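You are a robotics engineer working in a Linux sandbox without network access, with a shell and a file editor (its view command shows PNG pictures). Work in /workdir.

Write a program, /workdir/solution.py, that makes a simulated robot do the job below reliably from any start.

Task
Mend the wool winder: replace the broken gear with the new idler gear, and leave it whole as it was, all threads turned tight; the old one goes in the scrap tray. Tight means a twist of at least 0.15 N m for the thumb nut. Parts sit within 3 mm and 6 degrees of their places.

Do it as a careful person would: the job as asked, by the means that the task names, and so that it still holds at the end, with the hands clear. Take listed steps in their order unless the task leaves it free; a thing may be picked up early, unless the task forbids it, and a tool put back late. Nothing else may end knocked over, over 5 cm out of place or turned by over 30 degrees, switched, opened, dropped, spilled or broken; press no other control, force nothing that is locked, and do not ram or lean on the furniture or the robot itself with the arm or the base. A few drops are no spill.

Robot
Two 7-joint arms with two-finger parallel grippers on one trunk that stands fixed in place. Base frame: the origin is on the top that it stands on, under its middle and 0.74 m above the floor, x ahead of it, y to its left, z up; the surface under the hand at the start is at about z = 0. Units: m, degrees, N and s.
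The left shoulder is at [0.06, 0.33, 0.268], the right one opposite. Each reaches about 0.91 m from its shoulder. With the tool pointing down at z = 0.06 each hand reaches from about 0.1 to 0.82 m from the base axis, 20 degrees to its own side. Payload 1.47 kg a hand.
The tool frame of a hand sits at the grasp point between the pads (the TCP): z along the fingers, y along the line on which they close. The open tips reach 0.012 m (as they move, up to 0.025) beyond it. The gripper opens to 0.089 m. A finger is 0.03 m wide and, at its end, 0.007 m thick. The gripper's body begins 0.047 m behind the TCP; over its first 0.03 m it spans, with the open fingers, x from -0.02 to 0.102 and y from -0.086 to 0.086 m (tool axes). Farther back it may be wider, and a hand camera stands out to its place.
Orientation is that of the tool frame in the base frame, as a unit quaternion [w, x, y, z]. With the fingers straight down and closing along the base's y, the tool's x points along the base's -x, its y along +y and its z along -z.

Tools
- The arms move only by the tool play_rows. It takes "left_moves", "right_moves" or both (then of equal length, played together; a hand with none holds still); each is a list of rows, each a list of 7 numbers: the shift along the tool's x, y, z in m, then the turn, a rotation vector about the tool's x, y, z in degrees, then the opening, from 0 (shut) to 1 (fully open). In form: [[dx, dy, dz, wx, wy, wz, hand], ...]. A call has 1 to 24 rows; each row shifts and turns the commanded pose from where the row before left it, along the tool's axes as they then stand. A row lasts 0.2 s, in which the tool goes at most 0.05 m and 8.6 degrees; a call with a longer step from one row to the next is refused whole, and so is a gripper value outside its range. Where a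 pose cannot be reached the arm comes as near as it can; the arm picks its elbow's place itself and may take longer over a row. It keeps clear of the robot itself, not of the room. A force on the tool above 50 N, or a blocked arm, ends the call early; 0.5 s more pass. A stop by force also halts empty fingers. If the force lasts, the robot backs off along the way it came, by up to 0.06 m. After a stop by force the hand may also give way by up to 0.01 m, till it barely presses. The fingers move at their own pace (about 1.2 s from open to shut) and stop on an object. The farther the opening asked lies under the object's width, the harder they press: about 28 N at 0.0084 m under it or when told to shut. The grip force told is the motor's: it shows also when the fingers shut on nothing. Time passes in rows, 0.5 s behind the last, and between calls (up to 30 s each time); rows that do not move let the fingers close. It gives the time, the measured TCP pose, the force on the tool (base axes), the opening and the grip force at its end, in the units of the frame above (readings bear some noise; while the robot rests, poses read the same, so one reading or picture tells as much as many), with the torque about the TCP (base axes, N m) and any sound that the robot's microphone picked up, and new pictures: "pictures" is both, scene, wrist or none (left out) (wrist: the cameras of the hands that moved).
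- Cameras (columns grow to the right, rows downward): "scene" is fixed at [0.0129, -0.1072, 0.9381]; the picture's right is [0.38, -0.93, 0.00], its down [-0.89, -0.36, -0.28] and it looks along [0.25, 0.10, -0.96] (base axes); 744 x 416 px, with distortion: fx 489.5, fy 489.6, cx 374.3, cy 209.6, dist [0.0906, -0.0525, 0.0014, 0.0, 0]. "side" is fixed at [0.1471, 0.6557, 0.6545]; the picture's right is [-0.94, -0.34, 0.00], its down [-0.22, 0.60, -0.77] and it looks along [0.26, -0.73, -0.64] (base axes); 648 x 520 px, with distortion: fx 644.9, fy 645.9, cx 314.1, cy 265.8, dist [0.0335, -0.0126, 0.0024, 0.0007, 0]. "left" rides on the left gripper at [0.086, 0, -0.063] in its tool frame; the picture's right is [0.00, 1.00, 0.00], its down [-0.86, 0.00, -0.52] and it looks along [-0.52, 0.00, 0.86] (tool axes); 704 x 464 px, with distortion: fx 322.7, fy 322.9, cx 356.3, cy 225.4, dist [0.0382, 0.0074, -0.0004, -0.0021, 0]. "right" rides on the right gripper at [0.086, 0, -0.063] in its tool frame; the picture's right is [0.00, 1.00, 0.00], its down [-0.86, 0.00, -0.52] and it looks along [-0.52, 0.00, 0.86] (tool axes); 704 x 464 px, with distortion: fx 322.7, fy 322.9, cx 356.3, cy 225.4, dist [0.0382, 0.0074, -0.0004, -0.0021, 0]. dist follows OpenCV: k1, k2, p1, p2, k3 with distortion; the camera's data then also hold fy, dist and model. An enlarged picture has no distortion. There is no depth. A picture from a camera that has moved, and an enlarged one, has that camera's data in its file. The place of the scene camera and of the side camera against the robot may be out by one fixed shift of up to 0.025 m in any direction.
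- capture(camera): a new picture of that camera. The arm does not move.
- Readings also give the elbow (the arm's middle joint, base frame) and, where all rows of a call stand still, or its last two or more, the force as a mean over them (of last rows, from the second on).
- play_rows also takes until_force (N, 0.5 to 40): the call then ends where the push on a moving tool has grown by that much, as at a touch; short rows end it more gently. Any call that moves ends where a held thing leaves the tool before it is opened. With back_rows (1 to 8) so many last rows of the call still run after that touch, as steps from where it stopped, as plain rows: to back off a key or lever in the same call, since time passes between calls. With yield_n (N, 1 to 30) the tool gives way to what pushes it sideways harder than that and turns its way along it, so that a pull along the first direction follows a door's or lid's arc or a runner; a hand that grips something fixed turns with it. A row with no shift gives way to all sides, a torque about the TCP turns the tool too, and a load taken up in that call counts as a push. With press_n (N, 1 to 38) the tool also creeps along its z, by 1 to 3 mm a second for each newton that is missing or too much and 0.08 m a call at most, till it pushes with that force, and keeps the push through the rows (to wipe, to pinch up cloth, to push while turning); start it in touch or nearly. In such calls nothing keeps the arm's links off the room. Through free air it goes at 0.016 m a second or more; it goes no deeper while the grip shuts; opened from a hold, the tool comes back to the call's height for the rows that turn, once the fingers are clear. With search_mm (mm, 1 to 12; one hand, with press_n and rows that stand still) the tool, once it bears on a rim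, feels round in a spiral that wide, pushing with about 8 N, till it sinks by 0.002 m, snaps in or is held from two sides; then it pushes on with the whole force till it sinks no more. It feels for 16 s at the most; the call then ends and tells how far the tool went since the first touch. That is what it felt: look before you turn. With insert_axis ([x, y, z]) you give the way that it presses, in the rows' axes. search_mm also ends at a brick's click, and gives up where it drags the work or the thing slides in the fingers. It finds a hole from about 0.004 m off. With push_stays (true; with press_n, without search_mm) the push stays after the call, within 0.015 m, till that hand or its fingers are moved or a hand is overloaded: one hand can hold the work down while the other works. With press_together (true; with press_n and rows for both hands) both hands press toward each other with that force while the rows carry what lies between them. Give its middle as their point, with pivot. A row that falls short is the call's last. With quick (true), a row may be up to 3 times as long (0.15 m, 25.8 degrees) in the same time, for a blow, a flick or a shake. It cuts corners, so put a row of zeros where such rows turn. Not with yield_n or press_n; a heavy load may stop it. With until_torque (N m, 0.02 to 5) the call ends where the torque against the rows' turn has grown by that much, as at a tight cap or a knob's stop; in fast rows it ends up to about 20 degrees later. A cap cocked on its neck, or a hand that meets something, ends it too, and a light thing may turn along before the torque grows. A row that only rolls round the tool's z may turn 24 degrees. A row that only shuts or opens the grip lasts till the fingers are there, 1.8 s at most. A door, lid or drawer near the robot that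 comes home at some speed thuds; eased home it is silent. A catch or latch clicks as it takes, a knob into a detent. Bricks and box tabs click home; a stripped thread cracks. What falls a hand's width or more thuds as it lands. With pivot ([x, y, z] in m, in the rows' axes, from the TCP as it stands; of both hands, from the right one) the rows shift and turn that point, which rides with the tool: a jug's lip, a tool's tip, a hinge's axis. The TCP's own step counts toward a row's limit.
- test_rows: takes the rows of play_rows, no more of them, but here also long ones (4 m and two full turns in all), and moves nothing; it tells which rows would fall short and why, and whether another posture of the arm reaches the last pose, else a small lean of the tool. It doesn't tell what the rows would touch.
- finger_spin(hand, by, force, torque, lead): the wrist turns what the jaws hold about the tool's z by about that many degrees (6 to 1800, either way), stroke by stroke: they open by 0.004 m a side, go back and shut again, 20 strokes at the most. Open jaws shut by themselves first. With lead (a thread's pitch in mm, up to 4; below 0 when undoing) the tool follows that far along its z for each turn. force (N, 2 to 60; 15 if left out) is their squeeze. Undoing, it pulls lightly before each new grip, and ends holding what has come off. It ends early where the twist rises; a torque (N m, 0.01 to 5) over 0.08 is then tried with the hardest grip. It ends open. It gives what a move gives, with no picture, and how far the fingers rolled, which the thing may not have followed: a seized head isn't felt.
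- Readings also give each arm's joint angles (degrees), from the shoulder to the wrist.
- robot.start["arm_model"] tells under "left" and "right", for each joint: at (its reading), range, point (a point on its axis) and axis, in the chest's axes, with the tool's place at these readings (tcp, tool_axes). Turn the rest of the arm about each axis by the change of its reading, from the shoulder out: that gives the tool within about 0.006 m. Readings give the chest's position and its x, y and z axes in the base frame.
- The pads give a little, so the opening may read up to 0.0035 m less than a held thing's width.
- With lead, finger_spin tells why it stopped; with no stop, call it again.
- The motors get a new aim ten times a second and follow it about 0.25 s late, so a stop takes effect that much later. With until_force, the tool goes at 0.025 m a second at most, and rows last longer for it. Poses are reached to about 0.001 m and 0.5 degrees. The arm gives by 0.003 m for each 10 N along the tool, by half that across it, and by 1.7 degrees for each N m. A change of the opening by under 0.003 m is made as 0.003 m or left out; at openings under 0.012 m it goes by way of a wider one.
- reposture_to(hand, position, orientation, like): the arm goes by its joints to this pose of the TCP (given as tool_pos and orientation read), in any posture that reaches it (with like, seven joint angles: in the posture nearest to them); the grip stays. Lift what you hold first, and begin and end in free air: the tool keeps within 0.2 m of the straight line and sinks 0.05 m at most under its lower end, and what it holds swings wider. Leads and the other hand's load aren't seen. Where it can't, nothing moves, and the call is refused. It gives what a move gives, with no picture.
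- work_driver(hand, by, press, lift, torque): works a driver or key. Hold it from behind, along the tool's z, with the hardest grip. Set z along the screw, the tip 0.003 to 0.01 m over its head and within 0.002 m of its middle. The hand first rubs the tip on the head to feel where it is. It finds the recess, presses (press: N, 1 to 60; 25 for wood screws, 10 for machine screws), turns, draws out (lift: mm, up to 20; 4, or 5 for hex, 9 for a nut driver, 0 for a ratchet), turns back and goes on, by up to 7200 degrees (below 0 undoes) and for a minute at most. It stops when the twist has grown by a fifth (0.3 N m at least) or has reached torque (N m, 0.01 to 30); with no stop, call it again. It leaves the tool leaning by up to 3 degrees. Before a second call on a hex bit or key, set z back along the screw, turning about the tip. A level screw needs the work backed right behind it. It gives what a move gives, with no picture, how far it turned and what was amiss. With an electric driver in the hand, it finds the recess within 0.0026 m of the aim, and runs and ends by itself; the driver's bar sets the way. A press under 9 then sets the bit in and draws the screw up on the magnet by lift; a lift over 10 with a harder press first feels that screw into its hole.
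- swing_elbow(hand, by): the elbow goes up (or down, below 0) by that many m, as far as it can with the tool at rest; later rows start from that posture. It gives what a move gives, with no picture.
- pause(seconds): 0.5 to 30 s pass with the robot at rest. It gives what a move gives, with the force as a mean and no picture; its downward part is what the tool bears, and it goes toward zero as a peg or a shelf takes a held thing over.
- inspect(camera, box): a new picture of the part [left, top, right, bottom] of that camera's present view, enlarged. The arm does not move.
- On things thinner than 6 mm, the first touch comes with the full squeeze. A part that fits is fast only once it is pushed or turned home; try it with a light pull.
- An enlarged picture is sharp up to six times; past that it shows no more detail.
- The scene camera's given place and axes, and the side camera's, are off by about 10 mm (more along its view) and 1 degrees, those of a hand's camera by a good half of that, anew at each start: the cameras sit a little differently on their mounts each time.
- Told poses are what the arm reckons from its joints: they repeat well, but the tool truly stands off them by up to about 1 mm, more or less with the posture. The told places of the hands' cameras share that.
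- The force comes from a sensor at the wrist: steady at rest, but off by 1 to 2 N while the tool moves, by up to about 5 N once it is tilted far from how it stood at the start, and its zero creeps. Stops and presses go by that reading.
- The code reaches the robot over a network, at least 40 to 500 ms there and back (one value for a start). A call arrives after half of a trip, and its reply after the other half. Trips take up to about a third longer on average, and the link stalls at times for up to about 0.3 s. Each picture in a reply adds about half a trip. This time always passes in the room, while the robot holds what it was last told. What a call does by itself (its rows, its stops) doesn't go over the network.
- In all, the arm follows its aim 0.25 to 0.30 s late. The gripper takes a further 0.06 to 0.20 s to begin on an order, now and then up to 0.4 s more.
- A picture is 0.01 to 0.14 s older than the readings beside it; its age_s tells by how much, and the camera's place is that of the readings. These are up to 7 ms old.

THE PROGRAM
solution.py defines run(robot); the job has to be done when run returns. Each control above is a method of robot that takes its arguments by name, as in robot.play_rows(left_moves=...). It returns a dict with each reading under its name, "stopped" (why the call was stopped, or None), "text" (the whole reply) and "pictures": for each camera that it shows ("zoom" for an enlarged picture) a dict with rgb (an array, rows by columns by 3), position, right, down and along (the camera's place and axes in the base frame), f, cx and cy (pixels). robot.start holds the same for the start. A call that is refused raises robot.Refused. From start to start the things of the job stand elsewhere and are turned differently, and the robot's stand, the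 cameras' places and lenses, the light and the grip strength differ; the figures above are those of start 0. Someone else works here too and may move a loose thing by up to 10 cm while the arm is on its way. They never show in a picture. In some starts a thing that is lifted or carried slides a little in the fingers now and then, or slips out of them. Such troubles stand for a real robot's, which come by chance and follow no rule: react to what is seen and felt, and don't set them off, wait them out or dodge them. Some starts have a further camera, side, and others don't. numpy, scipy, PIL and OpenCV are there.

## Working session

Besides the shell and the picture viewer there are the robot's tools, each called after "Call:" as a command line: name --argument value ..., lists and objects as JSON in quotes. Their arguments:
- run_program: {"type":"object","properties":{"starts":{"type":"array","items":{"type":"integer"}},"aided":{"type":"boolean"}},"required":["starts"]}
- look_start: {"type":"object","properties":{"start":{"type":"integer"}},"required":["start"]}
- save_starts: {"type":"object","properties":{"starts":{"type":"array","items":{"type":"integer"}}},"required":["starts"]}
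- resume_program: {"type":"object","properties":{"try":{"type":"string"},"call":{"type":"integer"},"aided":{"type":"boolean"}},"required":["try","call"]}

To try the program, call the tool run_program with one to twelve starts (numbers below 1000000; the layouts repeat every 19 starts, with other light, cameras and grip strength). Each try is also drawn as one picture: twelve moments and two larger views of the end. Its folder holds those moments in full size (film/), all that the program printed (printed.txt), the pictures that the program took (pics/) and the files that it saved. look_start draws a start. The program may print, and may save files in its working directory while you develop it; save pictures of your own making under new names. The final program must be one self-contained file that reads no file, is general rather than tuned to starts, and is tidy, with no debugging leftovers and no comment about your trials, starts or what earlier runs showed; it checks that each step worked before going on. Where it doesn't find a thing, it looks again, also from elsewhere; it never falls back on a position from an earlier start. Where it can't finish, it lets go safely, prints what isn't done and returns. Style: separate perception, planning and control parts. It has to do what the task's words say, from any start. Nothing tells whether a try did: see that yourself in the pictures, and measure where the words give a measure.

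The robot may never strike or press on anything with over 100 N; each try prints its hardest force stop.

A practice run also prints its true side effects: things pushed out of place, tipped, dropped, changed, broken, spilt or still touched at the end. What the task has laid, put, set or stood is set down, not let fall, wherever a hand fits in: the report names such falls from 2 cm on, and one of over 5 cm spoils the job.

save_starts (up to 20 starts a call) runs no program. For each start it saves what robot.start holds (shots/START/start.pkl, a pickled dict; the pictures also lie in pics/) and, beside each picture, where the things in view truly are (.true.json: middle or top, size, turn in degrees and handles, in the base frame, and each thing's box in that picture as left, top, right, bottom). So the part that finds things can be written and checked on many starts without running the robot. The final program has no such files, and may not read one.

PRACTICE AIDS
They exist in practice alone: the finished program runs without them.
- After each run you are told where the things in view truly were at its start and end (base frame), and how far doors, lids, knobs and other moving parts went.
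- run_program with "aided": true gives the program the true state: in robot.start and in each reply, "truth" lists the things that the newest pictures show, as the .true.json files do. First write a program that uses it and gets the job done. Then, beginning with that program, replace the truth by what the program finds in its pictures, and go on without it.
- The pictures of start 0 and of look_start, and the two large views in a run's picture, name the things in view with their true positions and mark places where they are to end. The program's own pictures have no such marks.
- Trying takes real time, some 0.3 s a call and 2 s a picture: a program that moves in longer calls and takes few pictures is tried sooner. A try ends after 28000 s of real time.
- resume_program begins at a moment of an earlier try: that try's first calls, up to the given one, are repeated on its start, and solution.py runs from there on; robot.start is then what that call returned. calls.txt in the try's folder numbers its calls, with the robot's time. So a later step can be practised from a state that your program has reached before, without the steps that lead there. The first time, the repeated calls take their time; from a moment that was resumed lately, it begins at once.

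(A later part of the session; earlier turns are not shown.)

```bash
cd /workdir/dev; cat p4_fit.py p5_find.py
```

```text
# ======================================================================================
# Perception: cameras, and fitting shapes to the edges in their pictures
# ======================================================================================

class Mount:
    """What is learnt about a camera: its true place as a step in its own axes, and the bench's colour in it."""

    def __init__(self):
        self.step = np.zeros(6)
        self.bench = None


class View:
    """One picture, with its camera and the bodies, such as fingers, that stand in it."""

    def __init__(self, picture, mount=None, blockers=()):
        axes = np.column_stack([picture['right'], picture['down'], picture['along']])
        self.told = pose(picture['position'], Rotation.from_matrix(axes).as_matrix())
        self.mount = mount or Mount()
        self.blockers = list(blockers)
        self.rgb = np.asarray(picture['rgb'])
        self.size = np.array(self.rgb.shape[1::-1])
        self.focal = np.array([picture['f'], picture.get('fy', picture['f'])])
        self.centre = np.array([picture['cx'], picture['cy']])
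        self.dist = np.asarray(picture.get('dist', np.zeros(5)), float)

    @cached_property
    def channels(self):
        """Brightness and two colour differences, to find edges in."""
        red, green, blue = np.sqrt(self.rgb.astype(np.float32) / 255).transpose(2, 0, 1)
        return np.dstack([(red + green + blue) / 3, 2 * (red - green), 1.4 * (green - blue)])

    @cached_property
    def tints(self):
        """Masks of the pixels by tint. Colours count against the bench's, the commonest in a camera's first view."""
        level = np.log(cv2.GaussianBlur(self.rgb.astype(np.float32), (0, 0), 0.9) + 8)
        chroma = level[..., [0, 2]] - level[..., [1]]
        if self.mount.bench is None:
            counts, a, b = np.histogram2d(*chroma.reshape(-1, 2).T, bins=100, range=[[-1, 1], [-1, 1]])
            i, j = np.unravel_index(ndimage.gaussian_filter(counts, 1.0).argmax(), counts.shape)
            self.mount.bench = np.array([a[i], b[j]]) + 0.01
        redder, bluer = (chroma - self.mount.bench).transpose(2, 0, 1)
        bench = np.hypot(redder / 0.07, bluer / 0.14) < 1
        red = redder > 0.62
        yellow = ~red & (bluer < -0.05 - 0.7 * np.maximum(redder, 0.25))
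        pale = ~bench & ~yellow & (redder < 0.27) & (level[..., 1] > np.log(60))
        return {'bench': bench, 'any': ~bench, 'red': red, 'yellow': yellow, 'pale': pale}

    @property
    def camera(self):
        return self.told @ nudged(np.eye(4), self.mount.step)

    @property
    def eye(self):
        return self.camera[:3, 3]

    def project(self, points, camera=None):
        local = carry(inverse(self.camera if camera is None else camera), np.atleast_2d(points))
        depth = np.maximum(local[:, 2], 1e-4)
        x, y = np.clip(local[:, 0] / depth, -1.6, 1.6), np.clip(local[:, 1] / depth, -1.6, 1.6)
        k1, k2, p1, p2, k3 = self.dist
        r2 = x * x + y * y
        scale = 1 + r2 * (k1 + r2 * (k2 + r2 * k3))
        return self.centre + self.focal * np.column_stack([x * scale + 2 * p1 * x * y + p2 * (r2 + 2 * x * x),
                                                           y * scale + p1 * (r2 + 2 * y * y) + 2 * p2 * x * y])

    def covered(self, bodies):
        """The mask of the pixels that the bodies cover."""
        columns, rows = np.meshgrid(*[np.arange(1.5, n, 4) for n in self.size])
        matrix = np.array([[self.focal[0], 0, self.centre[0]], [0, self.focal[1], self.centre[1]], [0, 0, 1]])
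        plain = cv2.undistortPoints(np.dstack([columns, rows]).reshape(-1, 1, 2), matrix, self.dist)[:, 0]
        coarse = hidden(carry(self.camera, 2 * lifted(plain, 1.0)), self.eye, bodies).reshape(rows.shape)
        return cv2.resize(coarse.astype(np.uint8), tuple(self.size), interpolation=cv2.INTER_NEAREST) > 0

    def inside(self, pixels, border=0):
        return np.all((pixels >= border) & (pixels <= self.size - 1 - border), axis=-1)

    def pixels_per_metre(self, point):
        return self.focal[0] / max(carry(inverse(self.camera), point)[2], 0.02)


def sample(image, pixels, border=cv2.BORDER_REPLICATE):
    """The image's values at an array of pixel places, of two or three dimensions."""
    places = np.asarray(pixels, np.float32)
    grid = places.reshape(len(places), -1, 2)
    values = cv2.remap(image, grid, None, cv2.INTER_LINEAR, borderMode=border)
    return values.reshape(places.shape[:-1] + image.shape[2:])


class Match:
    """The edge points of a shape in one view, each with the picture's edge nearest to it."""

    def __init__(self, view, shape, T, others, reach):
        self.view = view
        points, tangents = map(np.vstack, zip(*shape.edges(carry(inverse(T), view.eye))))
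        world = carry(T, points)
        pixels = view.project(world)
        along = view.project(world + 1e-4 * tangents @ T[:3, :3].T) - pixels
        scale = view.pixels_per_metre(carry(T, shape.middle))
        keep = np.flatnonzero(view.inside(pixels, 4) & (np.linalg.norm(along, axis=1) > 2e-5 * scale))
        bodies = [(shape.pieces, T, -0.25 * MM)] + [(s.pieces, S, 0.5 * MM) for s, S in others] + view.blockers
        keep = keep[~hidden(world[keep], view.eye, bodies)]
        self.index, self.points, self.pixels = keep, points[keep], pixels[keep]
        self.normals = unit(along[keep]) @ [[0, 1], [-1, 0]]
        self.noise = np.hypot(0.4, 0.12 * MM * scale)
        self.scale = scale
        self.offsets, self.strength = np.zeros((2, len(keep)))
        if len(keep):
            self._search(max(2.5, reach * scale))
        self.targets = self.pixels + self.normals * self.offsets[:, None]

    def _search(self, reach):
        stride = max(0.5, reach / 14)
        steps = np.arange(-np.ceil(reach / stride) - 4, np.ceil(reach / stride) + 5) * stride
        across = self.pixels[:, None] + steps[None, :, None] * self.normals[:, None]
        sideways = (self.normals @ [[0, 1], [-1, 0]])[:, None] * max(0.8, 0.25 * MM * self.scale)
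        profile = np.mean([sample(self.view.channels, across + k * sideways) for k in (-2, -1, 0, 1, 2)], axis=0)
        width = max(1.0, 0.8 / stride)
        slope = np.linalg.norm(ndimage.gaussian_filter1d(profile, width, axis=1, order=1), axis=2) * width
        left, middle, right = slope[:, :-2], slope[:, 1:-1], slope[:, 2:]
        merit = middle / (middle + 0.03) * np.exp(-0.5 * (steps[1:-1] / (0.7 * reach)) ** 2)
        merit *= (middle >= left) & (middle > right) & (np.abs(steps[1:-1]) <= reach)
        best = (np.arange(len(merit)), merit.argmax(axis=1))
        peak = 0.5 * (left[best] - right[best]) / np.minimum(left[best] - 2 * middle[best] + right[best], -1e-9)
        self.offsets = steps[1:-1][best[1]] + np.clip(peak, -1, 1) * stride
        self.strength = np.clip((middle[best] - 0.004) / 0.012, 0, 1) * (merit[best] > 0)

    def misfit(self, T, camera):
        """How far each point lies off its picture edge, in units of the noise."""
        pixels = self.view.project(carry(T, self.points), camera)
        return ((pixels - self.targets) * self.normals).sum(axis=1) / self.noise


class Fit:
    """A fitted pose; score is the share of the edges in sight that lie on picture edges."""

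    def __init__(self, T, matches):
        self.pose = T
        self.count = sum(len(m.points) for m in matches)
        on_edge = sum((m.strength * (np.abs(m.offsets) < 2.5 * m.noise)).sum() for m in matches)
        self.score = on_edge / (self.count + 15)


ON_TOP = (0.02, 0.02, 1e-6, 1e-4, 1e-4, 20)     # how freely a pose may change: sliding on a level top
UNCALIBRATED = (0.02, 0.02, 0.01, 1, 1, 10)
LOOSE = (0.02, 0.02, 0.02, 20, 20, 20)
STANDING_FAST = (0.002, 0.002, 0.001, 0.1, 0.1, 0.4)
ON_SEAT = (0.002, 0.002, 0.002, 1, 1, 4)
IN_FINGERS = (0.004, 0.0015, 0.004, 0.4, 8, 1.5)
NEAR = (4, 2.5, 1.5, 1, 0.7, 0.7)
FAR = (12, 8, 6, 4, 2.5, 1.5, 1)
FAIR_MATCH = 0.45
MOUNT_PLAY = np.array([0.005, 0.005, 0.009, 0.7, 0.7, 0.7])
PROBE = np.array([1e-5, 1e-5, 1e-5, 1e-2, 1e-2, 1e-2])


def fit_shape(views, shape, guess, freedom=ON_TOP, reaches=NEAR, others=(), mount=None, axes=np.eye(3)):
    """Move the shape from the guess, as freely along the axes as told, until its edges lie on those of the pictures.

    The edges are sought within each of the reaches (mm) in turn. A mount that is given is fitted too."""
    def moved(state):
        return nudged(guess, (state[:6].reshape(2, 3) @ axes.T).ravel())

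    def misfits(state, matches):
        T = moved(state)
        return np.concatenate([m.misfit(T, m.view.told @ nudged(np.eye(4), state[6:]) if m.view.mount is mount
                                        else cameras[m.view]) for m in matches])

    state = np.concatenate([np.zeros(6), mount.step if mount else []])
    spread = np.concatenate([freedom, MOUNT_PLAY if mount else []])
    probes = np.diag(np.tile(PROBE, 2)[:len(state)])
    cameras = {view: view.camera for view in views}
    for reach in reaches:
        matches = [Match(view, shape, moved(state), others, reach * MM) for view in views]
        strength = np.concatenate([m.strength for m in matches])
        if strength.sum() < 8:
            break
        tolerance = np.concatenate([np.full(len(m.points), max(1.2, 0.3 * reach * MM * m.scale / m.noise))
                                    for m in matches])
        error = misfits(state, matches)
        slopes = np.column_stack([(misfits(state + probe, matches) - error) / probe.sum() for probe in probes])
        change = np.zeros(len(state))
        for _ in range(8):
            weight = strength / (1 + ((error + slopes @ change) / tolerance) ** 2) ** 2 / (2 * tolerance) ** 2
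            change = -np.linalg.solve(slopes.T @ (slopes * weight[:, None]) + np.diag(spread ** -2.0),
                                      slopes.T @ (weight * error) + state * spread ** -2.0)
        state = state + change
        if mount:
            mount.step = state[6:]
    return Fit(moved(state), [Match(view, shape, moved(state), others, 0.7 * MM) for view in views])


# ======================================================================================
# Perception: finding things by their outlines and tints
# ======================================================================================

class Grid:
    """Square cells on a level plane; the first index runs along x."""

    def __init__(self, low, high, cell):
        self.low, self.cell = np.asarray(low, float), cell
        self.shape = tuple(np.ceil((np.asarray(high) - self.low) / cell).astype(int) + 1)

    def points(self, z):
        i, j = np.indices(self.shape)
        return np.dstack([self.low[0] + i * self.cell, self.low[1] + j * self.cell, np.full(self.shape, z)])

    def index(self, points):
        cells = np.rint((points[..., :2] - self.low) / self.cell).astype(int)
        return np.clip(cells[..., 0], 0, self.shape[0] - 1), np.clip(cells[..., 1], 0, self.shape[1] - 1)

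    def fill(self, image, points, value):
        """Paint the convex hull of the points."""
        corners = np.rint((points[:, 1::-1] - self.low[::-1]) / self.cell * 16).astype(np.int32)
        cv2.fillConvexPoly(image, cv2.convexHull(corners), value, shift=4)

    def redraw(self, view, image, z):
        """The view's image as it falls on the cells at that height; 0 outside the picture."""
        pixels = view.project(self.points(z).reshape(-1, 3)).reshape(self.shape + (2,))
        return sample(image.astype(np.float32), pixels, cv2.BORDER_CONSTANT)


def disc(radius):
    return cv2.getStructuringElement(cv2.MORPH_ELLIPSE, (2 * int(round(radius)) + 1,) * 2)


def stencil(shape, T, eye, z, cell):
    """Weights that add up to 1 over the shape's outline, as the eye sees it on a plane, and to -1 just around it."""
    def fallen(points):
        return (eye + (points - eye) * (eye[2] - z) / np.maximum(eye[2] - points[:, 2:], 0.02))[:, :2]

    band = max(2, 0.006 / cell)
    half = (np.ceil(np.abs(fallen(carry(T, shape.corners))).max() / cell) + band + 2) * cell
    grid = Grid((-half, -half), (half - cell / 2,) * 2, cell)
    inside = np.zeros(grid.shape, np.uint8)
    for piece in shape.pieces:
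        grid.fill(inside, fallen(carry(T, piece.corners)), 1)
    around = cv2.dilate(inside, disc(band + 1)) - cv2.dilate(inside, disc(1))
    return (inside / inside.sum() - around / around.sum()).astype(np.float32)


class Search:
    """Where in one view a thing could be, by how well its outline covers pixels of its tint and stands out."""

    def __init__(self, view, thing, known):
        self.view, self.thing = view, thing
        blocked = view.covered(view.blockers)
        self.evidence = []
        for tint, shape in (('any', thing.shape), (thing.tint, thing.tinted)):
            explained = view.covered([(other.shape.pieces, other.pose, 0.002) for other in known
                                      if tint in ('any', other.tint)])
            self.evidence.append((np.where(blocked | explained, 0, np.where(view.tints[tint], 0.5, -0.5)), shape))

    def scan(self, centre, span, stances):
        """For the cells round the centre, the best merit of the stances (poses over the origin) and which has it."""
        shape = self.thing.shape
        cell = float(np.clip(shape.radius / 20, 0.001, 0.004))
        z = np.mean([carry(stance, shape.middle)[2] for stance in stances])
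        grid = Grid(centre - span - 2 * shape.radius, centre + span + 2 * shape.radius, cell)
        merits = np.zeros((len(stances),) + grid.shape, np.float32)
        for image, shape in self.evidence:
            plan = grid.redraw(self.view, image, z)
            for merit, stance in zip(merits, stances):
                weights = stencil(shape, stance, self.view.eye - [*centre, 0], z, cell)
                merit += cv2.filter2D(plan, -1, weights, borderType=cv2.BORDER_CONSTANT) / 2
        places = grid.points(0.0)
        merits[:, np.abs(places[..., :2] - centre).max(axis=2) > span] = 0
        return places, merits

    def likeliest(self, centre, span, stances):
        """The best merit (1 at most) of the stances near the centre, and the pose that has it."""
        places, merits = self.scan(centre, span, stances)
        k, i, j = np.unravel_index(merits.argmax(), merits.shape)
        return float(merits[k, i, j]), shifted(stances[k], places[i, j])

    def candidates(self, centre, span, count):
        """The likeliest few places of the thing, each as the pose in which it would stand there."""
        stances, radius = self.thing.stances(), self.thing.shape.radius
        places, merits = self.scan(np.asarray(centre, float), span, stances)
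        best = merits.max(axis=0)
        found = []
        while len(found) < count and best.max() > 0.2:
            peak = places[np.unravel_index(best.argmax(), best.shape)]
            best[np.linalg.norm(places - peak, axis=2) < radius] = 0
            found.append(self.likeliest(peak[:2], 0.01 + 0.4 * radius, stances))
        return [T for merit, T in sorted(found, key=lambda pair: -pair[0]) if merit > 0.25]

    def tumbles(self, centre, count=8):
        """The likeliest few poses of a part that lies near the centre any way up."""
        found = [self.likeliest(centre, 0.025, stances) for stances in self.thing.tumbles()]
        return [found[0][1]] + [T for _, T in sorted(found[1:], key=lambda pair: -pair[0])[:count]]


def tint_share(view, thing, T):
    """The share of the thing's surface in sight that has its tint."""
    points = carry(T, thing.tinted.skin)
    pixels = view.project(points)
    seen = view.inside(pixels) & ~hidden(points, view.eye, view.blockers + [(thing.shape.pieces, T, -0.5 * MM)])
    return float(sample(view.tints[thing.tint].astype(np.float32), pixels[seen]).mean()) if seen.any() else 0.0


def recognise(view, thing, guesses, others, freedom=ON_TOP, reaches=NEAR, axes=np.eye(3), least=FAIR_MATCH):
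    """The thing's pose near one of the guesses, or None if the view doesn't show it there."""
    best_score, best = least, None
    for guess, yaw in product(guesses, (0, 7, -7) if thing.period == 20 else (0,)):
        fit = fit_shape([view], thing.shape, guess @ turn('z', yaw), freedom, reaches, others, axes=axes)
        if fit.score > best_score and tint_share(view, thing, fit.pose) > 0.25:
            idle_turn = 0 if thing.period else heading(inverse(guess) @ fit.pose)
            best_score, best = fit.score, fit.pose @ turn('z', -idle_turn)
        if best_score > (0.85 if freedom is LOOSE else 0.75):
            break
    return best


def surroundings(thing, T, margin):
    """The corners of a box round the thing."""
    corners = carry(T, thing.shape.corners)
    return np.vstack([corners + margin * step for step in np.vstack([np.eye(3)[:2], -np.eye(3)[:2]])])


def fit_mount(views, winder, known):
    """Fit the winder's pose together with the mount of the camera that took the views; gives the pose, or None."""
    mount = views[0].mount
    mount.step = np.zeros(6)
    equations, places = [], []
    for view in views:
        _, guess = Search(view, winder, known).likeliest(flat(winder.pose), 0.035, [turn('z', heading(winder.pose))])
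        T = recognise(view, winder, [guess], [], UNCALIBRATED, FAR)
        if T is not None:
            equations.append(np.hstack([np.eye(3)[:, :2], -view.camera[:3, :3]]))
            places.append(T[:3, 3])
    if len(places) >= 3:
        x, y, *mount.step[:3] = np.linalg.lstsq(np.vstack(equations), np.concatenate(places), rcond=None)[0]
        fit = fit_shape(views, winder.shape, upright(x, y, 0, heading(winder.pose)), ON_TOP, NEAR[:2] + NEAR, mount=mount)
        if fit.score > 0.58:
            return fit.pose
    mount.step = np.zeros(6)
    return None
```

```bash
cd /workdir/dev; cat p6_plan.py
```

```text
# ======================================================================================
# Perception: what stands where on the bench
# ======================================================================================

CHART = Grid((-0.15, -0.75), (0.85, 0.75), 0.003)
TALL = 0.28                 # the height that is assumed wherever the bench hasn't been seen


def paint(heights, bodies):
    """Raise the chart's heights to the tops of the bodies, each a shape and its pose."""
    layer = np.zeros(CHART.shape, np.float32)
    corners = [carry(T, piece.corners) for shape, T in bodies for piece in shape.pieces]
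    for points in sorted(corners, key=lambda points: points[:, 2].max()):
        CHART.fill(layer, points, float(points[:, 2].max()))
    return np.maximum(heights, layer)


def carve(heights, view, winder):
    """Lower the chart's heights to where the view sees bare bench, or the winder's dark base, past each spot."""
    base = view.covered([(BASE.pieces, winder, 0.003)]) & ~view.tints['pale']
    bare = ((view.tints['bench'] | base) & ~view.covered(view.blockers)).astype(np.uint8)
    bare = cv2.erode(cv2.medianBlur(bare, 3), disc(1)).astype(np.float32)
    for z in np.arange(0, TALL, 0.02):
        plan = CHART.points(z)
        rays = plan - view.eye
        cells = (heights > z) & (np.hypot(rays[..., 0], rays[..., 1]) < -rays[..., 2] * 0.85)
        pixels = np.full(CHART.shape + (2,), -9.0)
        pixels[cells] = view.project(plan[cells])
        heights[sample(bare, pixels, cv2.BORDER_CONSTANT) > 0.5] = z


def headroom(heights, points):
    """How far the points could sink before one meets the bench or something on it."""
    return float((points[:, 2] - heights[CHART.index(points)]).min())


class Bench:
    """What is known of the winder, its parts, the tray and the clutter around them."""

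    def __init__(self):
        self.winder = Thing('winder', FRAME, 'any', 360)
        self.tray = Thing('scrap tray', TRAY, 'pale', 90)
        self.parts = make_parts()
        for part in self.parts[:-1]:
            self.note(part, seated=True)
        self.clutter = np.full(CHART.shape, TALL, np.float32)

    def note(self, part, seated):
        """Record that the part has come onto its seat, or off it."""
        part.seated, part.pose = seated, None
        if self.winder.pose is not None:
            part.last_seen = flat(self.winder.pose @ part.seat)
        fitted = [part for part in self.parts if part.seated]
        red = [Placed(part.tinted, part.seat) for part in fitted if part.tint == 'red']
        self.winder.shape = winder_with(fitted)
        self.winder.tint, self.winder.tinted = ('red', Shape(*red)) if red else ('any', self.winder.shape)

    def chart(self, views):
        """Chart the clutter: whatever the views show that is neither bare bench nor a known thing."""
        explained = (self.clutter >= TALL) & (cv2.dilate(paint(0, self.bodies()), disc(4)) > 0)
        for view in views:
            carve(self.clutter, view, self.winder.pose)
        self.clutter *= cv2.morphologyEx(((self.clutter > 0) & ~explained).astype(np.uint8), cv2.MORPH_OPEN, disc(1))

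    def things(self, but=None):
        return [thing for thing in [self.winder, self.tray] + self.parts if thing.pose is not None and thing is not but]

    def bodies(self, but=None):
        return [(TRUNK, np.eye(4))] + [(thing.shape, thing.pose) for thing in self.things(but)]

    def heights(self, margin=0.0, but=None):
        """The height of what stands within the margin of each cell."""
        return cv2.dilate(paint(self.clutter, self.bodies(but)), disc(margin / CHART.cell))

    def was_bare(self, T):
        """Whether the spot was seen free of clutter."""
        return self.clutter[CHART.index(T[:3, 3])] == 0

    def levels(self, part, T):
        """The heights at which a part that is seen at T may truly lie."""
        tops = cv2.dilate(paint(0, self.bodies(but=part)[1:]), disc(8))
        return np.arange(0, min(tops[CHART.index(carry(T, part.shape.middle))], 0.06) + 0.008, 0.016)

    def settled(self, part, T, eye):
        """A pose as seen from the eye, corrected so that the part rests on what is under it."""
        T = levelled(T) if lean(T) < 6 else T
        if self.on_shaft(part, T):
            return T
        gap = headroom(cv2.erode(paint(0, self.bodies(but=part)), disc(2)), carry(T, part.shape.skin))
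        return slid(T, eye, -gap) if gap < 0.02 else T

    def on_shaft(self, part, T):
        off = inverse(self.winder.pose @ part.seat) @ T
        return np.linalg.norm(flat(off)) < 0.005 and lean(off) < 12 and off[2, 3] > -0.008

    def neighbours(self, part):
        """The other loose parts close by, the nearest first."""
        def apart(other):
            return distance(carry(other.pose, other.shape.middle)[:2], carry(part.pose, part.shape.middle)[:2])

        loose = [other for other in self.things(but=part) if other in self.parts and not self.in_tray(other)]
        return sorted((other for other in loose if apart(other) < 0.1), key=apart)

    def in_tray(self, part):
        if part.pose is None or self.tray.pose is None:
            return False
        middle = carry(inverse(self.tray.pose) @ part.pose, part.shape.middle)
        return np.abs(middle[:2]).max() < 0.03 and middle[2] < 0.018


# ======================================================================================
# Planning: grasps, places to put things, and routes
# ======================================================================================

Choice = namedtuple('Choice', 'hand pose opening penalty detail', defaults=(0.0, None))    # one pose for one tool
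Grasp = namedtuple('Grasp', 'pinch side pitch', defaults=(-1, 0))

SPARE_OPENING = 0.016       # how much wider than a part the fingers are as they come down on it,
RELEASE = 0.009             # and as they let it go
TIP_GAP = 0.0015            # how far fingertips stay above what a part lies on
PAD_HALF_WIDTH = 0.016


def tool_for(part, T, grasp):
    """The tool's pose for the grasp of the part at T, its fingertips no lower than the part; None if there is none."""
    pinch, side, pitch = grasp
    centre = T @ pinch.frame
    across = side * centre[:3, 1]
    if abs(across[2]) > 0.45:
        return None
    if abs(across[2]) < 0.12:
        across = unit(across * [1, 1, 0])
    down = unit(across * across[2] - UP)
    axes = pose(centre[:3, 3], np.column_stack([np.cross(across, down), across, down])) @ turn('y', pitch)
    tips = axes @ pose((0, 0, pinch.depth))
    slope = tips[2, 0]
    sunk = (part.shape.bottom(T) + TIP_GAP - tips[2, 3]
            + PAD_HALF_WIDTH * abs(slope) + (pinch.width / 2 + SPARE_OPENING) * abs(across[2]))
    aside = np.clip(sunk / max(abs(slope), 1e-6), 0, 0.01) * np.sign(slope) * (pitch != 0)
    back = max(0.0, sunk - aside * slope) / -tips[2, 2]
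    return tips @ pose((aside, 0, -back - fingertip(pinch.width))) if back < 0.8 * pinch.depth else None


def usual_grip(part):
    return tool_for(part, np.eye(4), Grasp(part.pinches[0]))


def best_rest(part, pinch, hold):
    """How a part that is held so is best put on a level top: the cost, and its pose over the origin as it is let go.

    It may be let go leaning, as far as it rights itself. If it can't be stood up at once, it is put on its side."""
    stances = [(turn(pinch.frame[:3, 1], share * part.steady), abs(share)) for share in (0, 0.5, -0.5, 1, -1)]
    stances += [(turn('y', angle) @ inverse(pinch.frame), None) for angle in (90, 180, 270)]
    best = np.inf, None
    for stance, risk in stances:
        stance = part.shape.grounded(stance)
        tool = stance @ inverse(hold)
        if slant(tool) < 66:
            drop = max(0.0, TIP_GAP - fingers(pinch.width).bottom(tool), 0.013 - HOUSING.bottom(tool))
            cost = (lean(stance) / 5 if risk is None else 1.5 * risk) + drop / 0.003 + slant(tool) / 30
            if drop < 0.015 and cost < best[0]:
                best = cost, raised(stance, drop)
    return best


def ways_to_take(part, T):
    """The grasps of a part at T, each with its cost and tool pose. The cheapest let it be fitted at once."""
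    ways = []
    for pinch, side, pitch in product(part.pinches, (-1, 1), (0, 15, -15, 28, -28, 38, -38, 48, -48, 58, -58)):
        grasp = Grasp(pinch, side, pitch)
        tool = tool_for(part, T, grasp)
        if tool is not None and HOUSING.bottom(tool) > 0.012:
            cost = best_rest(part, pinch, inverse(tool) @ T)[0] + slant(tool) / 30 + 2 * (slant(tool) > 12)
            if part.period == 360:
                cost += 2 * (pinch is not part.pinches[0]) + (side > 0)
            ways.append((cost, tool, grasp))
    return sorted(ways, key=lambda way: way[0])


def grasp_choices(hands, part):
    """The ways to pick the loose part up, the first hand being preferred."""
    choices = []
    for cost, tool, grasp in ways_to_take(part, part.pose):
        cost += 8 * sum(abs(snag @ tool[:3, 1]) > 0.75 for snag in part.snags)
        choices += [Choice(hand, tool, grasp.pinch.width + SPARE_OPENING, cost + 3 * order, grasp)
                    for order, hand in enumerate(hands)]
    return choices


def spot_choices(bench, hand, worker):
    """The ways to put the held part down clear of everything and of the work to come, handy for the worker."""
    part = hand.load
    _, rest = best_rest(part, hand.pinch, hand.hold)
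    if rest is None:
        return []
    sites = [carry(bench.winder.pose, (x * MM, 0, 0))[:2] for x in (SPINDLE_X, 0, DRIVE_X, 100)]
    sites += [flat(thing.pose) for thing in bench.things(but=bench.winder)]
    plan = CHART.points(0.0)
    from_work = np.min([np.linalg.norm(plan[..., :2] - site, axis=2) for site in sites], axis=0)
    room = np.minimum(ndimage.distance_transform_edt(bench.heights() == 0) * CHART.cell,
                      from_work - (0.11 if part.shape.corners[:, 2].max() > 0.05 else 0.05))
    places = plan[::4, ::4][room[::4, ::4] > 0.015]
    effort = np.array([distance(place[:2], flat(bench.winder.pose)) / 0.1 + worker.strain_over(place[:2])
                       + (hand is not worker) * min(hand.strain_over(place[:2]), 5) for place in places])
    bearings = np.degrees(np.arctan2(*(places - worker.shoulder).T[1::-1]))
    lying = lean(rest) > 45
    next_ways = ways_to_take(part, rest if lying else part.shape.grounded(levelled(rest)))[:12]
    choices = []
    for yaw in range(0, 360, 45):
        spin = twist(hand.tool) - twist(rest @ inverse(hand.hold)) + yaw
        stance = turn('z', spin) @ rest
        spare = room[CHART.index(places[:, None] + carry(stance, part.shape.skin[::7]))].min(axis=1)
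        later = np.min([cost + (wrap(twist(tool) + spin - bearings - 180) / 130) ** 4 for cost, tool, _ in next_ways],
                       axis=0, initial=50)
        cost = effort + later + abs(wrap(yaw)) / 180 - np.minimum(spare, 0.13 if lying else 0.045) / 0.012
        cost[spare < 0.008] = np.inf
        choices += [Choice(hand, shifted(stance, places[i]) @ inverse(hand.hold), hand.pinch.width + RELEASE, cost[i])
                    for i in np.argsort(cost)[:120]]
    return choices


def tray_choices(bench, hand):
    """The ways to put the held gear in the tray: flat, or aslant if the tray is too near to the shoulder for that."""
    tray = bench.tray.pose
    hinge = np.cross(UP, unit([*(flat(tray) - hand.shoulder[:2]), 0]))
    choices = []
    for angle, yaw in product((0, 8, 15, 22), range(0, 360, 15)):
        gear = shifted(hand.load.shape.grounded(turn(hinge, angle) @ turn('z', yaw)), [*flat(tray), TRAY_FLOOR])
        choices.append(Choice(hand, gear @ inverse(hand.hold), hand.pinch.width + RELEASE, angle / 5))
    return choices


def seat_choices(bench, hand):
    """The ways to put the held part on its seat; the camera is best over the crank's end of the winder."""
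    winder = bench.winder.pose
    choices = []
    for seat in hand.load.twins(hand.load.seat):
        tool = winder @ seat @ inverse(hand.hold)
        askew = abs(wrap(twist(tool) - heading(winder) - 180))
        choices.append(Choice(hand, tool, hand.pinch.width + RELEASE, askew / 3, seat))
    return choices


@cache
def gripper_skin(opening):
    return np.vstack([fingers(opening).skin, HOUSING.skin])


def rank(bench, choices, but=None):
    """Those of the choices that leave the gripper room, the best first."""
    charts = [(bench.heights(margin, but), cost) for margin, cost in ((0.018, 0), (0.012, 1), (0.006, 2), (0.003, 3), (0, 7))]
    ranked = []
    for choice in choices:
        cost = choice.penalty + choice.hand.strain(choice.pose)
        if cost < np.inf and HOUSING.bottom(choice.pose) > 0.012:
            points = carry(choice.pose, gripper_skin(round(choice.opening, 3)))
            ranked.append((cost + next((c for heights, c in charts if headroom(heights, points) > 0), np.inf), choice))
    return [choice for cost, choice in sorted(ranked, key=lambda pair: pair[0]) if cost < np.inf]


def alike(a, b):
    return a.hand is b.hand and distance(a.pose[:3, 3], b.pose[:3, 3]) < 0.04 and swing(a.pose, b.pose) < 14


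def plan_routes(bench, hand, goal):
    """Ways to the goal, the lowest first. Each lists its corners: straight up, across on the level, straight down."""
    start = hand.tool
    skin = gripper_skin(round(max(hand.width, hand.opening), 3))
    if hand.load:
        skin = np.vstack([skin, carry(hand.hold, hand.load.shape.skin)])
    heights = bench.heights(margin=0.009)
    level = max(start[2, 3], goal[2, 3])
    first, last = (raised(T, level - T[2, 3]) for T in (start, goal))
    across = np.cross(UP, unit(last[:3, 3] - first[:3, 3]))
    halfway = hand.trail(first, last, count=2)[0]
    detours = [[], [pose(first[:3, 3], last[:3, :3])], [pose(last[:3, 3], first[:3, :3])]]
    detours += [[shifted(halfway, across * side)] for side in (0.08, -0.08, 0.16, -0.16)]
    routes = []
    for detour in detours:
        corners = [first] + detour + [last]
        legs = list(zip(corners, corners[1:]))
        poses = [T for a, b in legs for T in hand.trail(a, b, step=0.01, sweep=5)]
        rise = max(0.0, 0.008 - min(headroom(heights, carry(T, skin)) for T in poses))
        cost = rise + 0.2 * sum(distance(flat(a), flat(b)) for a, b in legs) + 0.005 * len(detour)
        if level + rise < 0.5 and all(abs(hand.wrist_turn(T)) < 172 for T in detour):
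            routes.append((cost, [raised(T, rise) for T in corners] + [goal]))
    return [route for _, route in sorted(routes, key=lambda pair: pair[0])]
```

```bash
cd /workdir/dev; cat p7_control.py p8_crew.py
```

```text
# ======================================================================================
# Control: one hand's moves, its touch and its camera
# ======================================================================================

class Setback(Exception):
    """A step didn't work out; it may be tried again."""


class OutOfReach(Setback):
    """No hand can get to any of the poses that would do."""


class Link:
    """The robot, and its newest readings."""

    def __init__(self, robot):
        self.robot, self.reply = robot, robot.start

    def ask(self, control, **arguments):
        try:
            return getattr(self.robot, control)(**arguments)
        except self.robot.Refused as refusal:
            raise Setback(f'the robot refused {control}: {refusal}') from None

    def act(self, control, **arguments):
        self.reply = self.ask(control, **arguments)
        return self.reply

    def heard(self, sound):
        return any('heard' in line and sound in line for line in self.reply['text'].splitlines())


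MOST_ROWS, STEP, SWEEP = 24, 0.04, 8.4                 # rows in a call; shift and turn in a row
WRIST_RANGE = 160
CLEAR_HEIGHT = 0.40
SQUEEZE = 0.010                                        # how far under a thing's width the fingers are told to go
STIFFNESS = np.array([6700.0, 6700.0, 3300.0])         # of the arm, in N/m


class Hand:
    def __init__(self, link, side):
        self.link, self.side = link, side
        self.outward = 1 if side == 'left' else -1
        start = link.robot.start
        self.shoulder = np.add(start['arm_model'][side]['point'][1], start['chest position'])
        self.mount = Mount()
        self.lens = View(start['pictures'][side], self.mount)
        self.camera = inverse(self.tool) @ self.lens.told
        self.calibrated = False
        self.opening = self.width
        self.zero = np.zeros(6)
        self.load = None                               # the part in the fingers,
        self.pinch = None                              # where they have it,
        self.hold = None                               # and its pose in the tool's frame
        self.held_width = None

    # ---- readings

    def read(self, name):
        return self.link.reply[f'{self.side}_{name}']

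    @property
    def tool(self):
        w, x, y, z = self.read('orientation')
        return pose(self.read('tool_pos'), Rotation.from_quat([x, y, z, w]).as_matrix())

    @property
    def width(self):
        return self.read('grip_width')

    @property
    def wrench(self):
        """Force and torque on the tool since it was last tared."""
        return np.concatenate([self.read('ft_force'), self.read('torque')]) - self.zero

    def tare(self):
        self.zero = self.zero + self.wrench

    # ---- reach

    def _wrist(self, T):
        return T[:3, 3] - 0.15 * T[:3, 2] - self.shoulder

    def _bearing(self, T):
        x, y, _ = self._wrist(T)
        return np.degrees(np.arctan2(y, x))

    def wrist_turn(self, T):
        """About how far the last joint stands from the middle of its range at that pose."""
        return wrap(twist(T) - self._bearing(T) - 180)

    def strain(self, T):
        """How awkward the pose is for the arm: 0 at ease, without end if out of the question."""
        arm = self._wrist(T)[:2]
        span, wrist = np.hypot(*arm), abs(self.wrist_turn(T))
        if wrist > WRIST_RANGE or not 0.17 < span < 0.68:
            return np.inf
        from_trunk = np.hypot(*(self.shoulder[:2] + arm * np.clip(-self.shoulder[:2] @ arm / span ** 2, 0, 1)))
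        gripper = np.array([self.shoulder[:2] + arm, flat(T @ self.camera)])
        from_other_arm = np.hypot(*(gripper - self.shoulder[:2] * [1, -1]).T).min()
        return ((wrist / WRIST_RANGE) ** 4 + max(0, 0.27 - span, span - 0.58) / 0.04
                + max(0, 0.12 - from_trunk) / 0.006 + max(0, 0.23 - from_other_arm) / 0.015)

    def facing(self, point, wrist):
        """The tool's yaw over the point with the last joint about so far from the middle of its range."""
        return -self.outward * wrist - self.wrist_turn(pointing_down(point, 0))

    def strain_over(self, place):
        point = (*place, 0.0)
        return self.strain(pointing_down(point, self.facing(point, 90)))

    def reaches(self, *goals):
        """Whether the arm can go through these poses."""
        legs = list(zip((self.tool,) + goals, goals))
        stride = max(1.0, sum(len(self.trail(a, b)) for a, b in legs) / (MOST_ROWS - len(legs)))
        poses = [self.tool] + [T for a, b in legs for T in self.trail(a, b, STEP * stride, SWEEP * stride)]
        return 'every row is in reach' in self.link.ask('test_rows', **{f'{self.side}_moves': self.rows_along(poses)})['text']

    # ---- rows

    def trail(self, start, goal, step=STEP, sweep=SWEEP, count=None):
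        """Evenly spaced poses after start up to goal; the wrist turns the way that its range allows."""
        spin = self.wrist_turn(goal) - self.wrist_turn(start) + wrap(self._bearing(goal) - self._bearing(start))
        if abs(wrap(spin)) < 25:
            spin = wrap(spin)
        rest = difference(start, pose(goal[:3, 3], (turn('z', -spin) @ goal)[:3, :3]))
        count = count or int(np.ceil(max(np.linalg.norm(rest[:3]) / step,
                                         (abs(spin) + np.linalg.norm(rest[3:])) / sweep, 1)))
        return [nudged(nudged(start, rest * share), [0, 0, 0, 0, 0, spin * share])
                for share in np.arange(1, count + 1) / count]

    def row(self, step=(0,) * 6):
        return [float(v) for v in step] + [float(np.clip(self.opening / FULL_OPENING, 0, 1))]

    def still(self, count=2):
        return [self.row()] * count

    def rows_along(self, poses):
        return [self.row(difference(np.eye(4), inverse(a) @ b)) for a, b in zip(poses, poses[1:])]

    def rows_to(self, *goals, step=STEP):
        """Rows from the measured pose through the goals, with a halt at each."""
        rows, here = [], self.tool
        for goal in goals:
            change = difference(here, goal)
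            if goal is goals[-1] or np.linalg.norm(change[:3]) > 0.002 or np.linalg.norm(change[3:]) > 1:
                rows += self.rows_along([here] + self.trail(here, goal, step)) + self.still(1)
                here = goal
        return rows

    def rows_by(self, shift, step=STEP):
        """Rows that shift the commanded pose, in base axes."""
        count = max(1, int(np.ceil(np.linalg.norm(shift) / step)))
        return [self.row([*(self.tool[:3, :3].T @ shift / count), 0, 0, 0]) for _ in range(count)]

    def rows_rolling(self, degrees, step=23):
        count = max(1, int(np.ceil(abs(degrees) / step)))
        return [self.row([0, 0, 0, 0, 0, degrees / count])] * count

    def rows_opening(self, opening):
        self.opening = min(opening, FULL_OPENING)
        return self.still(1)

    # ---- moves

    def play(self, rows, **options):
        """Play the rows as far as the arm reaches; tell whether something stopped them. A lost load is a setback."""
        for first in range(0, len(rows), MOST_ROWS):
            reply = self.link.act('play_rows', **{f'{self.side}_moves': rows[first:first + MOST_ROWS]}, **options)
            self._check_load()
            if reply['stopped'] or 'out of reach' in reply['text']:
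                break
        return bool(reply['stopped'])

    def _check_load(self):
        if self.load and self.width < self.held_width - 0.005:
            raise Setback(f'the {self.forget_load().name} slipped out of the fingers')

    def go(self, *goals, step=STEP, leeway=0.004, **options):
        """Move through free air to the last of the goals."""
        if self.play(self.rows_to(*goals, step=step), **options):
            raise Setback(f'the {self.side} hand was stopped: {self.link.reply["stopped"]}')
        miss = difference(self.tool, goals[-1])
        if np.linalg.norm(miss[:3]) > leeway or np.linalg.norm(miss[3:]) > 3:
            raise Setback(f'the {self.side} hand fell short of its goal')

    def lift(self, height, force, step=0.005):
        """Rise by that height unless something resists with that force; tell whether the way was free."""
        return not self.play(self.rows_by(UP * height, step) + self.still(1), until_force=force)

    def feel_down(self, height):
        """Sink until the tool meets something, or to 5 mm under the height; gives how far above that it ends."""
        for _ in range(3):
            self.play(self.rows_by(UP * (height - 0.005 - self.tool[2, 3]), 0.0012), until_force=3.5)
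            if self.tool[2, 3] < height + 0.002:
                break
        return self.tool[2, 3] - height

    def relax(self):
        """Move until the tool bears next to no force."""
        for _ in range(4):
            give = self.wrench[:3] / STIFFNESS
            if np.linalg.norm(give) < 0.0008:
                break
            self.play(self.rows_by(give) + self.still())

    def reposture(self, goal):
        """Rise, and go to a high pose with the elbow up and the wrist unwound."""
        self.play(self.rows_by(UP * max(0.0, CLEAR_HEIGHT - self.tool[2, 3])))
        x, y, z, w = Rotation.from_matrix(goal[:3, :3]).as_quat()
        like = [-self.outward * self._bearing(goal), -25, 0, 115, 0, 95, self.outward * self.wrist_turn(goal)]
        self.link.act('reposture_to', hand=self.side, position=goal[:3, 3].tolist(), orientation=[w, x, y, z], like=like)

    def raise_elbow(self):
        """Bring the elbow back up, if it has drifted to a side."""
        elbow, wrist = self.read('elbow') - self.shoulder, self._wrist(self.tool)
        if abs(np.cross(UP, unit(wrist * [1, 1, 0])) @ elbow) > 0.07:
            self.link.act('swing_elbow', hand=self.side, by=0.1)

    @property
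    def rest(self):
        return pointing_down((0.27, 0.52 * self.outward, CLEAR_HEIGHT), 180)

    # ---- the fingers

    def set_opening(self, opening):
        self.play(self.rows_opening(opening))

    def close_on(self, part, pinch, T):
        """Shut the fingers on the part, which lies at T; they bring it to their middle."""
        self.set_opening(pinch.width - 2 * SQUEEZE)
        if not -0.005 < self.width - pinch.width < 0.003:
            raise Setback(f"the fingers didn't close on the {part.name}")
        self.load, self.pinch, self.held_width = part, pinch, self.width
        self.hold = inverse(self.tool) @ T
        self.hold[1, 3] -= (self.hold @ pinch.frame)[1, 3]

    def forget_load(self):
        part, self.load = self.load, None
        part.last_seen = flat(self.tool @ self.hold)
        return part

    def let_go(self):
        """Open the fingers and draw them up."""
        if self.load:
            self.forget_load()
        if self.opening < self.width - 0.002:
            self.play(self.rows_opening(self.width + RELEASE) + self.still(1))
        if self.play(self.rows_by(difference(self.tool, backed(self.tool, 0.06))[:3], 0.005) + self.still(1), until_force=6):
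            raise Setback(f'the {self.side} hand is caught')

    # ---- the camera

    def viewpoint(self, point, yaw, pitch, distance):
        """The tool pose from which the camera looks at the point."""
        T = pointing_down((0, 0, 0), yaw, pitch)
        camera = T @ self.camera
        return shifted(T, point - distance * camera[:3, 2] - camera[:3, 3])

    def look(self, points=None, at_load=False):
        """A new view, enlarged to the points if any are given."""
        if points is None:
            picture = self.link.ask('capture', camera=self.side)['pictures'][self.side]
        else:
            self.lens.told = self.tool @ self.camera
            size = self.lens.size
            pixels = np.clip(self.lens.project(points), 0, size)
            half = size * np.clip((np.ptp(pixels, axis=0) / size).max() * 1.15, 1 / 6, 1) / 2
            middle = np.clip((pixels.min(axis=0) + pixels.max(axis=0)) / 2, half, size - half)
            corners = [int(round(v)) for v in (*(middle - half), *(middle + half))]
            picture = self.link.ask('inspect', camera=self.side, box=corners)['pictures']['zoom']
        blockers = [(fingers(round(self.width, 3)).pieces, self.tool, 0.0 if at_load else 0.001)]
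        if self.load and not at_load:
            blockers.append((self.load.shape.pieces, self.tool @ self.hold, 0.004))
        return View(picture, self.mount, blockers)


# ======================================================================================
# Control: the two hands as a crew that travels over the bench and looks for things
# ======================================================================================

LOOKOUTS = [(0.25, 0.0), (0.2, 0.18), (0.24, -0.28), (0.42, 0.14), (0.4, -0.2), (0.14, 0.08), (0.14, -0.12),
            (0.3, 0.34), (0.3, -0.42)]
HOVER = 0.06


class Crew:
    """The right hand works on the winder; the left one fetches what the right one can't reach."""

    def __init__(self, robot, bench):
        self.link, self.bench = Link(robot), bench
        self.worker, self.helper = self.hands = Hand(self.link, 'right'), Hand(self.link, 'left')
        self.uncharted = []                            # wide views that aren't in the chart yet
        self.wrists = cycle((100, -60, 20))

    # ---- getting about

    def travel(self, hand, goal, *beyond):
        """Take the hand to the goal if it can get there, and on through the poses beyond; tell whether it went."""
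        for route in plan_routes(self.bench, hand, goal)[:3]:
            if hand.reaches(*route, *beyond):
                hand.go(*route, leeway=0.009)
                hand.raise_elbow()
                return True
        return False

    def park(self, hand):
        if distance(hand.tool[:3, 3], hand.rest[:3, 3]) > 0.02 and not self.travel(hand, hand.rest):
            hand.reposture(hand.rest)

    def approach(self, choices, hover, what, but=None):
        """Bring a hand to a hover over the best of the choices that it can reach; gives that choice."""
        missed = []
        for choice in rank(self.bench, choices, but):
            hand = choice.hand
            if sum(other.hand is hand for other in missed) < 10 and not any(alike(choice, other) for other in missed):
                self.park(self.helper if hand is self.worker else self.worker)
                if not hand.load:
                    hand.opening = choice.opening
                if self.travel(hand, backed(choice.pose, hover), choice.pose):
                    return choice
                missed.append(choice)
        for hand in {choice.hand for choice in missed}:
            hand.reposture(hand.rest)
        raise OutOfReach(f'no hand can get at {what}')

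    def overlook(self, place, wrist, hands):
        """A wide view from high over the place, and the hand that took it."""
        point = np.array([*place, 0.0])
        choices = [Choice(hand, hand.viewpoint(point, hand.facing(point, wrist + off), pitch, 0.46), FULL_OPENING,
                          abs(off) / 40 + abs(pitch - 22) / 10 + 3 * (hand is self.helper))
                   for hand, off, pitch in product(hands, range(-160, 161, 40), (22, 8, 36))]
        hand = self.approach(choices, 0, 'the lookout').hand
        self.uncharted.append(hand.look())
        return hand, self.uncharted[-1]

    # ---- the first look round

    def survey(self):
        """Find the winder, the tray and the new gear, and chart the rest."""
        self.helper.reposture(self.helper.rest)
        self.worker.reposture(pointing_down((0.33, -0.1, CLEAR_HEIGHT), -30))
        self._find_winder()
        self.calibrate(self.worker)
        wanted = [self.bench.tray, self.bench.parts[-1]]
        for place in LOOKOUTS[1:3]:
            hand, view = self.overlook(place, 100, [self.worker])
            for thing in wanted:
                if thing.pose is None:
                    self.spot(hand, thing, view, place, 0.3)
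        for thing in wanted:
            if thing.pose is None:
                self.find(thing)
        self.update_chart()

    def _find_winder(self):
        winder, wrist = self.bench.winder, next(self.wrists)
        for place in LOOKOUTS[:5]:
            _, view = self.overlook(place, wrist, [self.worker])
            T = recognise(view, winder, Search(view, winder, []).candidates(place, 0.3, 3), [], UNCALIBRATED, FAR)
            if T is not None:
                winder.pose = upright(*flat(T), 0, heading(T))
                return
        raise Setback("the winder isn't in sight")

    def calibrate(self, hand):
        """Learn the true place of the hand's camera from views of the winder from all sides."""
        winder, views = self.bench.winder, []
        middle = carry(winder.pose, (0, 0, 0.04))
        for wrist in (125, 35, -50, -125):
            choices = [Choice(hand, hand.viewpoint(middle, hand.facing(middle, wrist + off), pitch, 0.4 + pitch / 700),
                              FULL_OPENING, abs(off) / 10 + pitch / 3) for off in (0, 20, -20) for pitch in (0, 10, 20, 30)]
            self.approach(choices, 0, 'a view of the winder')
            views.append(hand.look())
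        T = fit_mount(views, winder, self.bench.things(but=winder))
        if T is None:
            raise Setback(f"the {hand.side} camera's views of the winder don't agree")
        hand.calibrated = True
        if hand is self.worker:
            winder.pose = T
            self.uncharted += views

    def update_chart(self):
        self.bench.chart(self.uncharted)
        self.uncharted = []

    # ---- finding one thing

    def identify(self, hand, thing, guess):
        """Look closely whether the thing lies near that pose, a part any way up; its pose, or None."""
        bench, others = self.bench, self.bench.bodies(but=thing)
        least = FAIR_MATCH if bench.was_bare(guess) else thing.likeness
        view = hand.look(surroundings(thing, guess, 0.03))
        if thing not in bench.parts:
            return recognise(view, thing, [guess], others, ON_TOP, FAR[2:], least=least)
        tumbles = Search(view, thing, bench.things(but=thing)).tumbles(carry(guess, thing.shape.middle)[:2])
        guesses = [slid(T, view.eye, z) for T in tumbles for z in bench.levels(thing, T)]
        T = recognise(view, thing, guesses, others, LOOSE, FAR[3:] + NEAR[3:], least=least)
        return None if T is None else bench.settled(thing, T, view.eye)

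    def spot(self, hand, thing, view, place, span):
        """Search the view for the thing, within the span round the place; tell whether it is found."""
        guesses = Search(view, thing, self.bench.things(but=thing)).candidates(place, span, 6)
        for guess in sorted(guesses, key=self.bench.was_bare, reverse=True)[:3]:
            thing.pose = self.identify(hand, thing, guess)
            if thing.pose is not None:
                return True
        return False

    def find(self, thing):
        """Look for a lost thing, first where it was last seen, then all over the bench."""
        near = LOOKOUTS[0] if thing.last_seen is None else thing.last_seen
        for place in [near, near] + sorted(LOOKOUTS, key=lambda place: distance(place, near)):
            try:
                hand, view = self.overlook(place, next(self.wrists), self.hands)
            except OutOfReach:
                continue
            if not hand.calibrated:
                self.calibrate(hand)
                hand, view = self.overlook(place, 100, [hand])
            if self.spot(hand, thing, view, place, 0.25):
                return
        raise Setback(f"the {thing.name} isn't in sight")

    def locate(self, thing):
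        if thing.pose is None:
            self.find(thing)
            self.update_chart()

    def confirm(self, hand, thing, T):
        """Measure a loose thing from close by, or search round about; tell whether it lies at T as thought."""
        thing.pose, thing.last_seen = None, flat(T)
        view = hand.look(surroundings(thing, T, 0.012))
        standing = lean(T) < 0.01 and not (thing in self.bench.parts and self.bench.on_shaft(thing, T))
        seen = recognise(view, thing, [T], self.bench.bodies(), ON_TOP if standing else LOOSE, FAR[2:3] + NEAR)
        if seen is None:
            self.spot(hand, thing, hand.look(), flat(T), 0.13)
        else:
            thing.pose = seen if standing else self.bench.settled(thing, seen, view.eye)
        return thing.pose is not None and thing.lies_at(T)

    # ---- looking at the work in hand

    def _view_of_seat(self, part):
        seat = self.bench.winder.pose @ part.seat
        return self.worker.look(np.vstack([surroundings(part, seat, 0.01), carry(seat, ring(0.062, 0, 8))]))

    def sight_winder(self, part):
        """The winder's pose as the working hand sees it from where it is, over the part's seat."""
        winder = self.bench.winder
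        fit = fit_shape([self._view_of_seat(part)], winder.shape, winder.pose, STANDING_FAST, NEAR[1:])
        if fit.score < FAIR_MATCH:
            raise Setback("the winder doesn't look as it should")
        return fit.pose

    def sight_load(self, hand):
        """Measure how the held part sits in the fingers, in which it may have slid."""
        part, tool = hand.load, hand.tool
        T = tool @ hand.hold
        view = hand.look(surroundings(part, T, 0.01), at_load=True)
        guesses = [raised(T, -slide) for slide in np.arange(0, 0.017, 0.004)]
        guesses += [nudged(guesses[1], [0, 0, 0, *(tool[:3, 1] * angle)]) for angle in (10, -10)]
        T = recognise(view, part, guesses, [], IN_FINGERS, axes=tool[:3, :3])
        if T is None:
            raise Setback(f"the {part.name} doesn't show in the fingers")
        hand.hold = inverse(tool) @ T

    def shows_seated(self, part, seat):
        """Whether the part, just let go, is seen on its seat."""
        T = recognise(self._view_of_seat(part), part, [seat], self.bench.bodies(), ON_SEAT, NEAR[1:])
        return T is not None and distance(T[:3, 3], seat[:3, 3]) < 0.003
```

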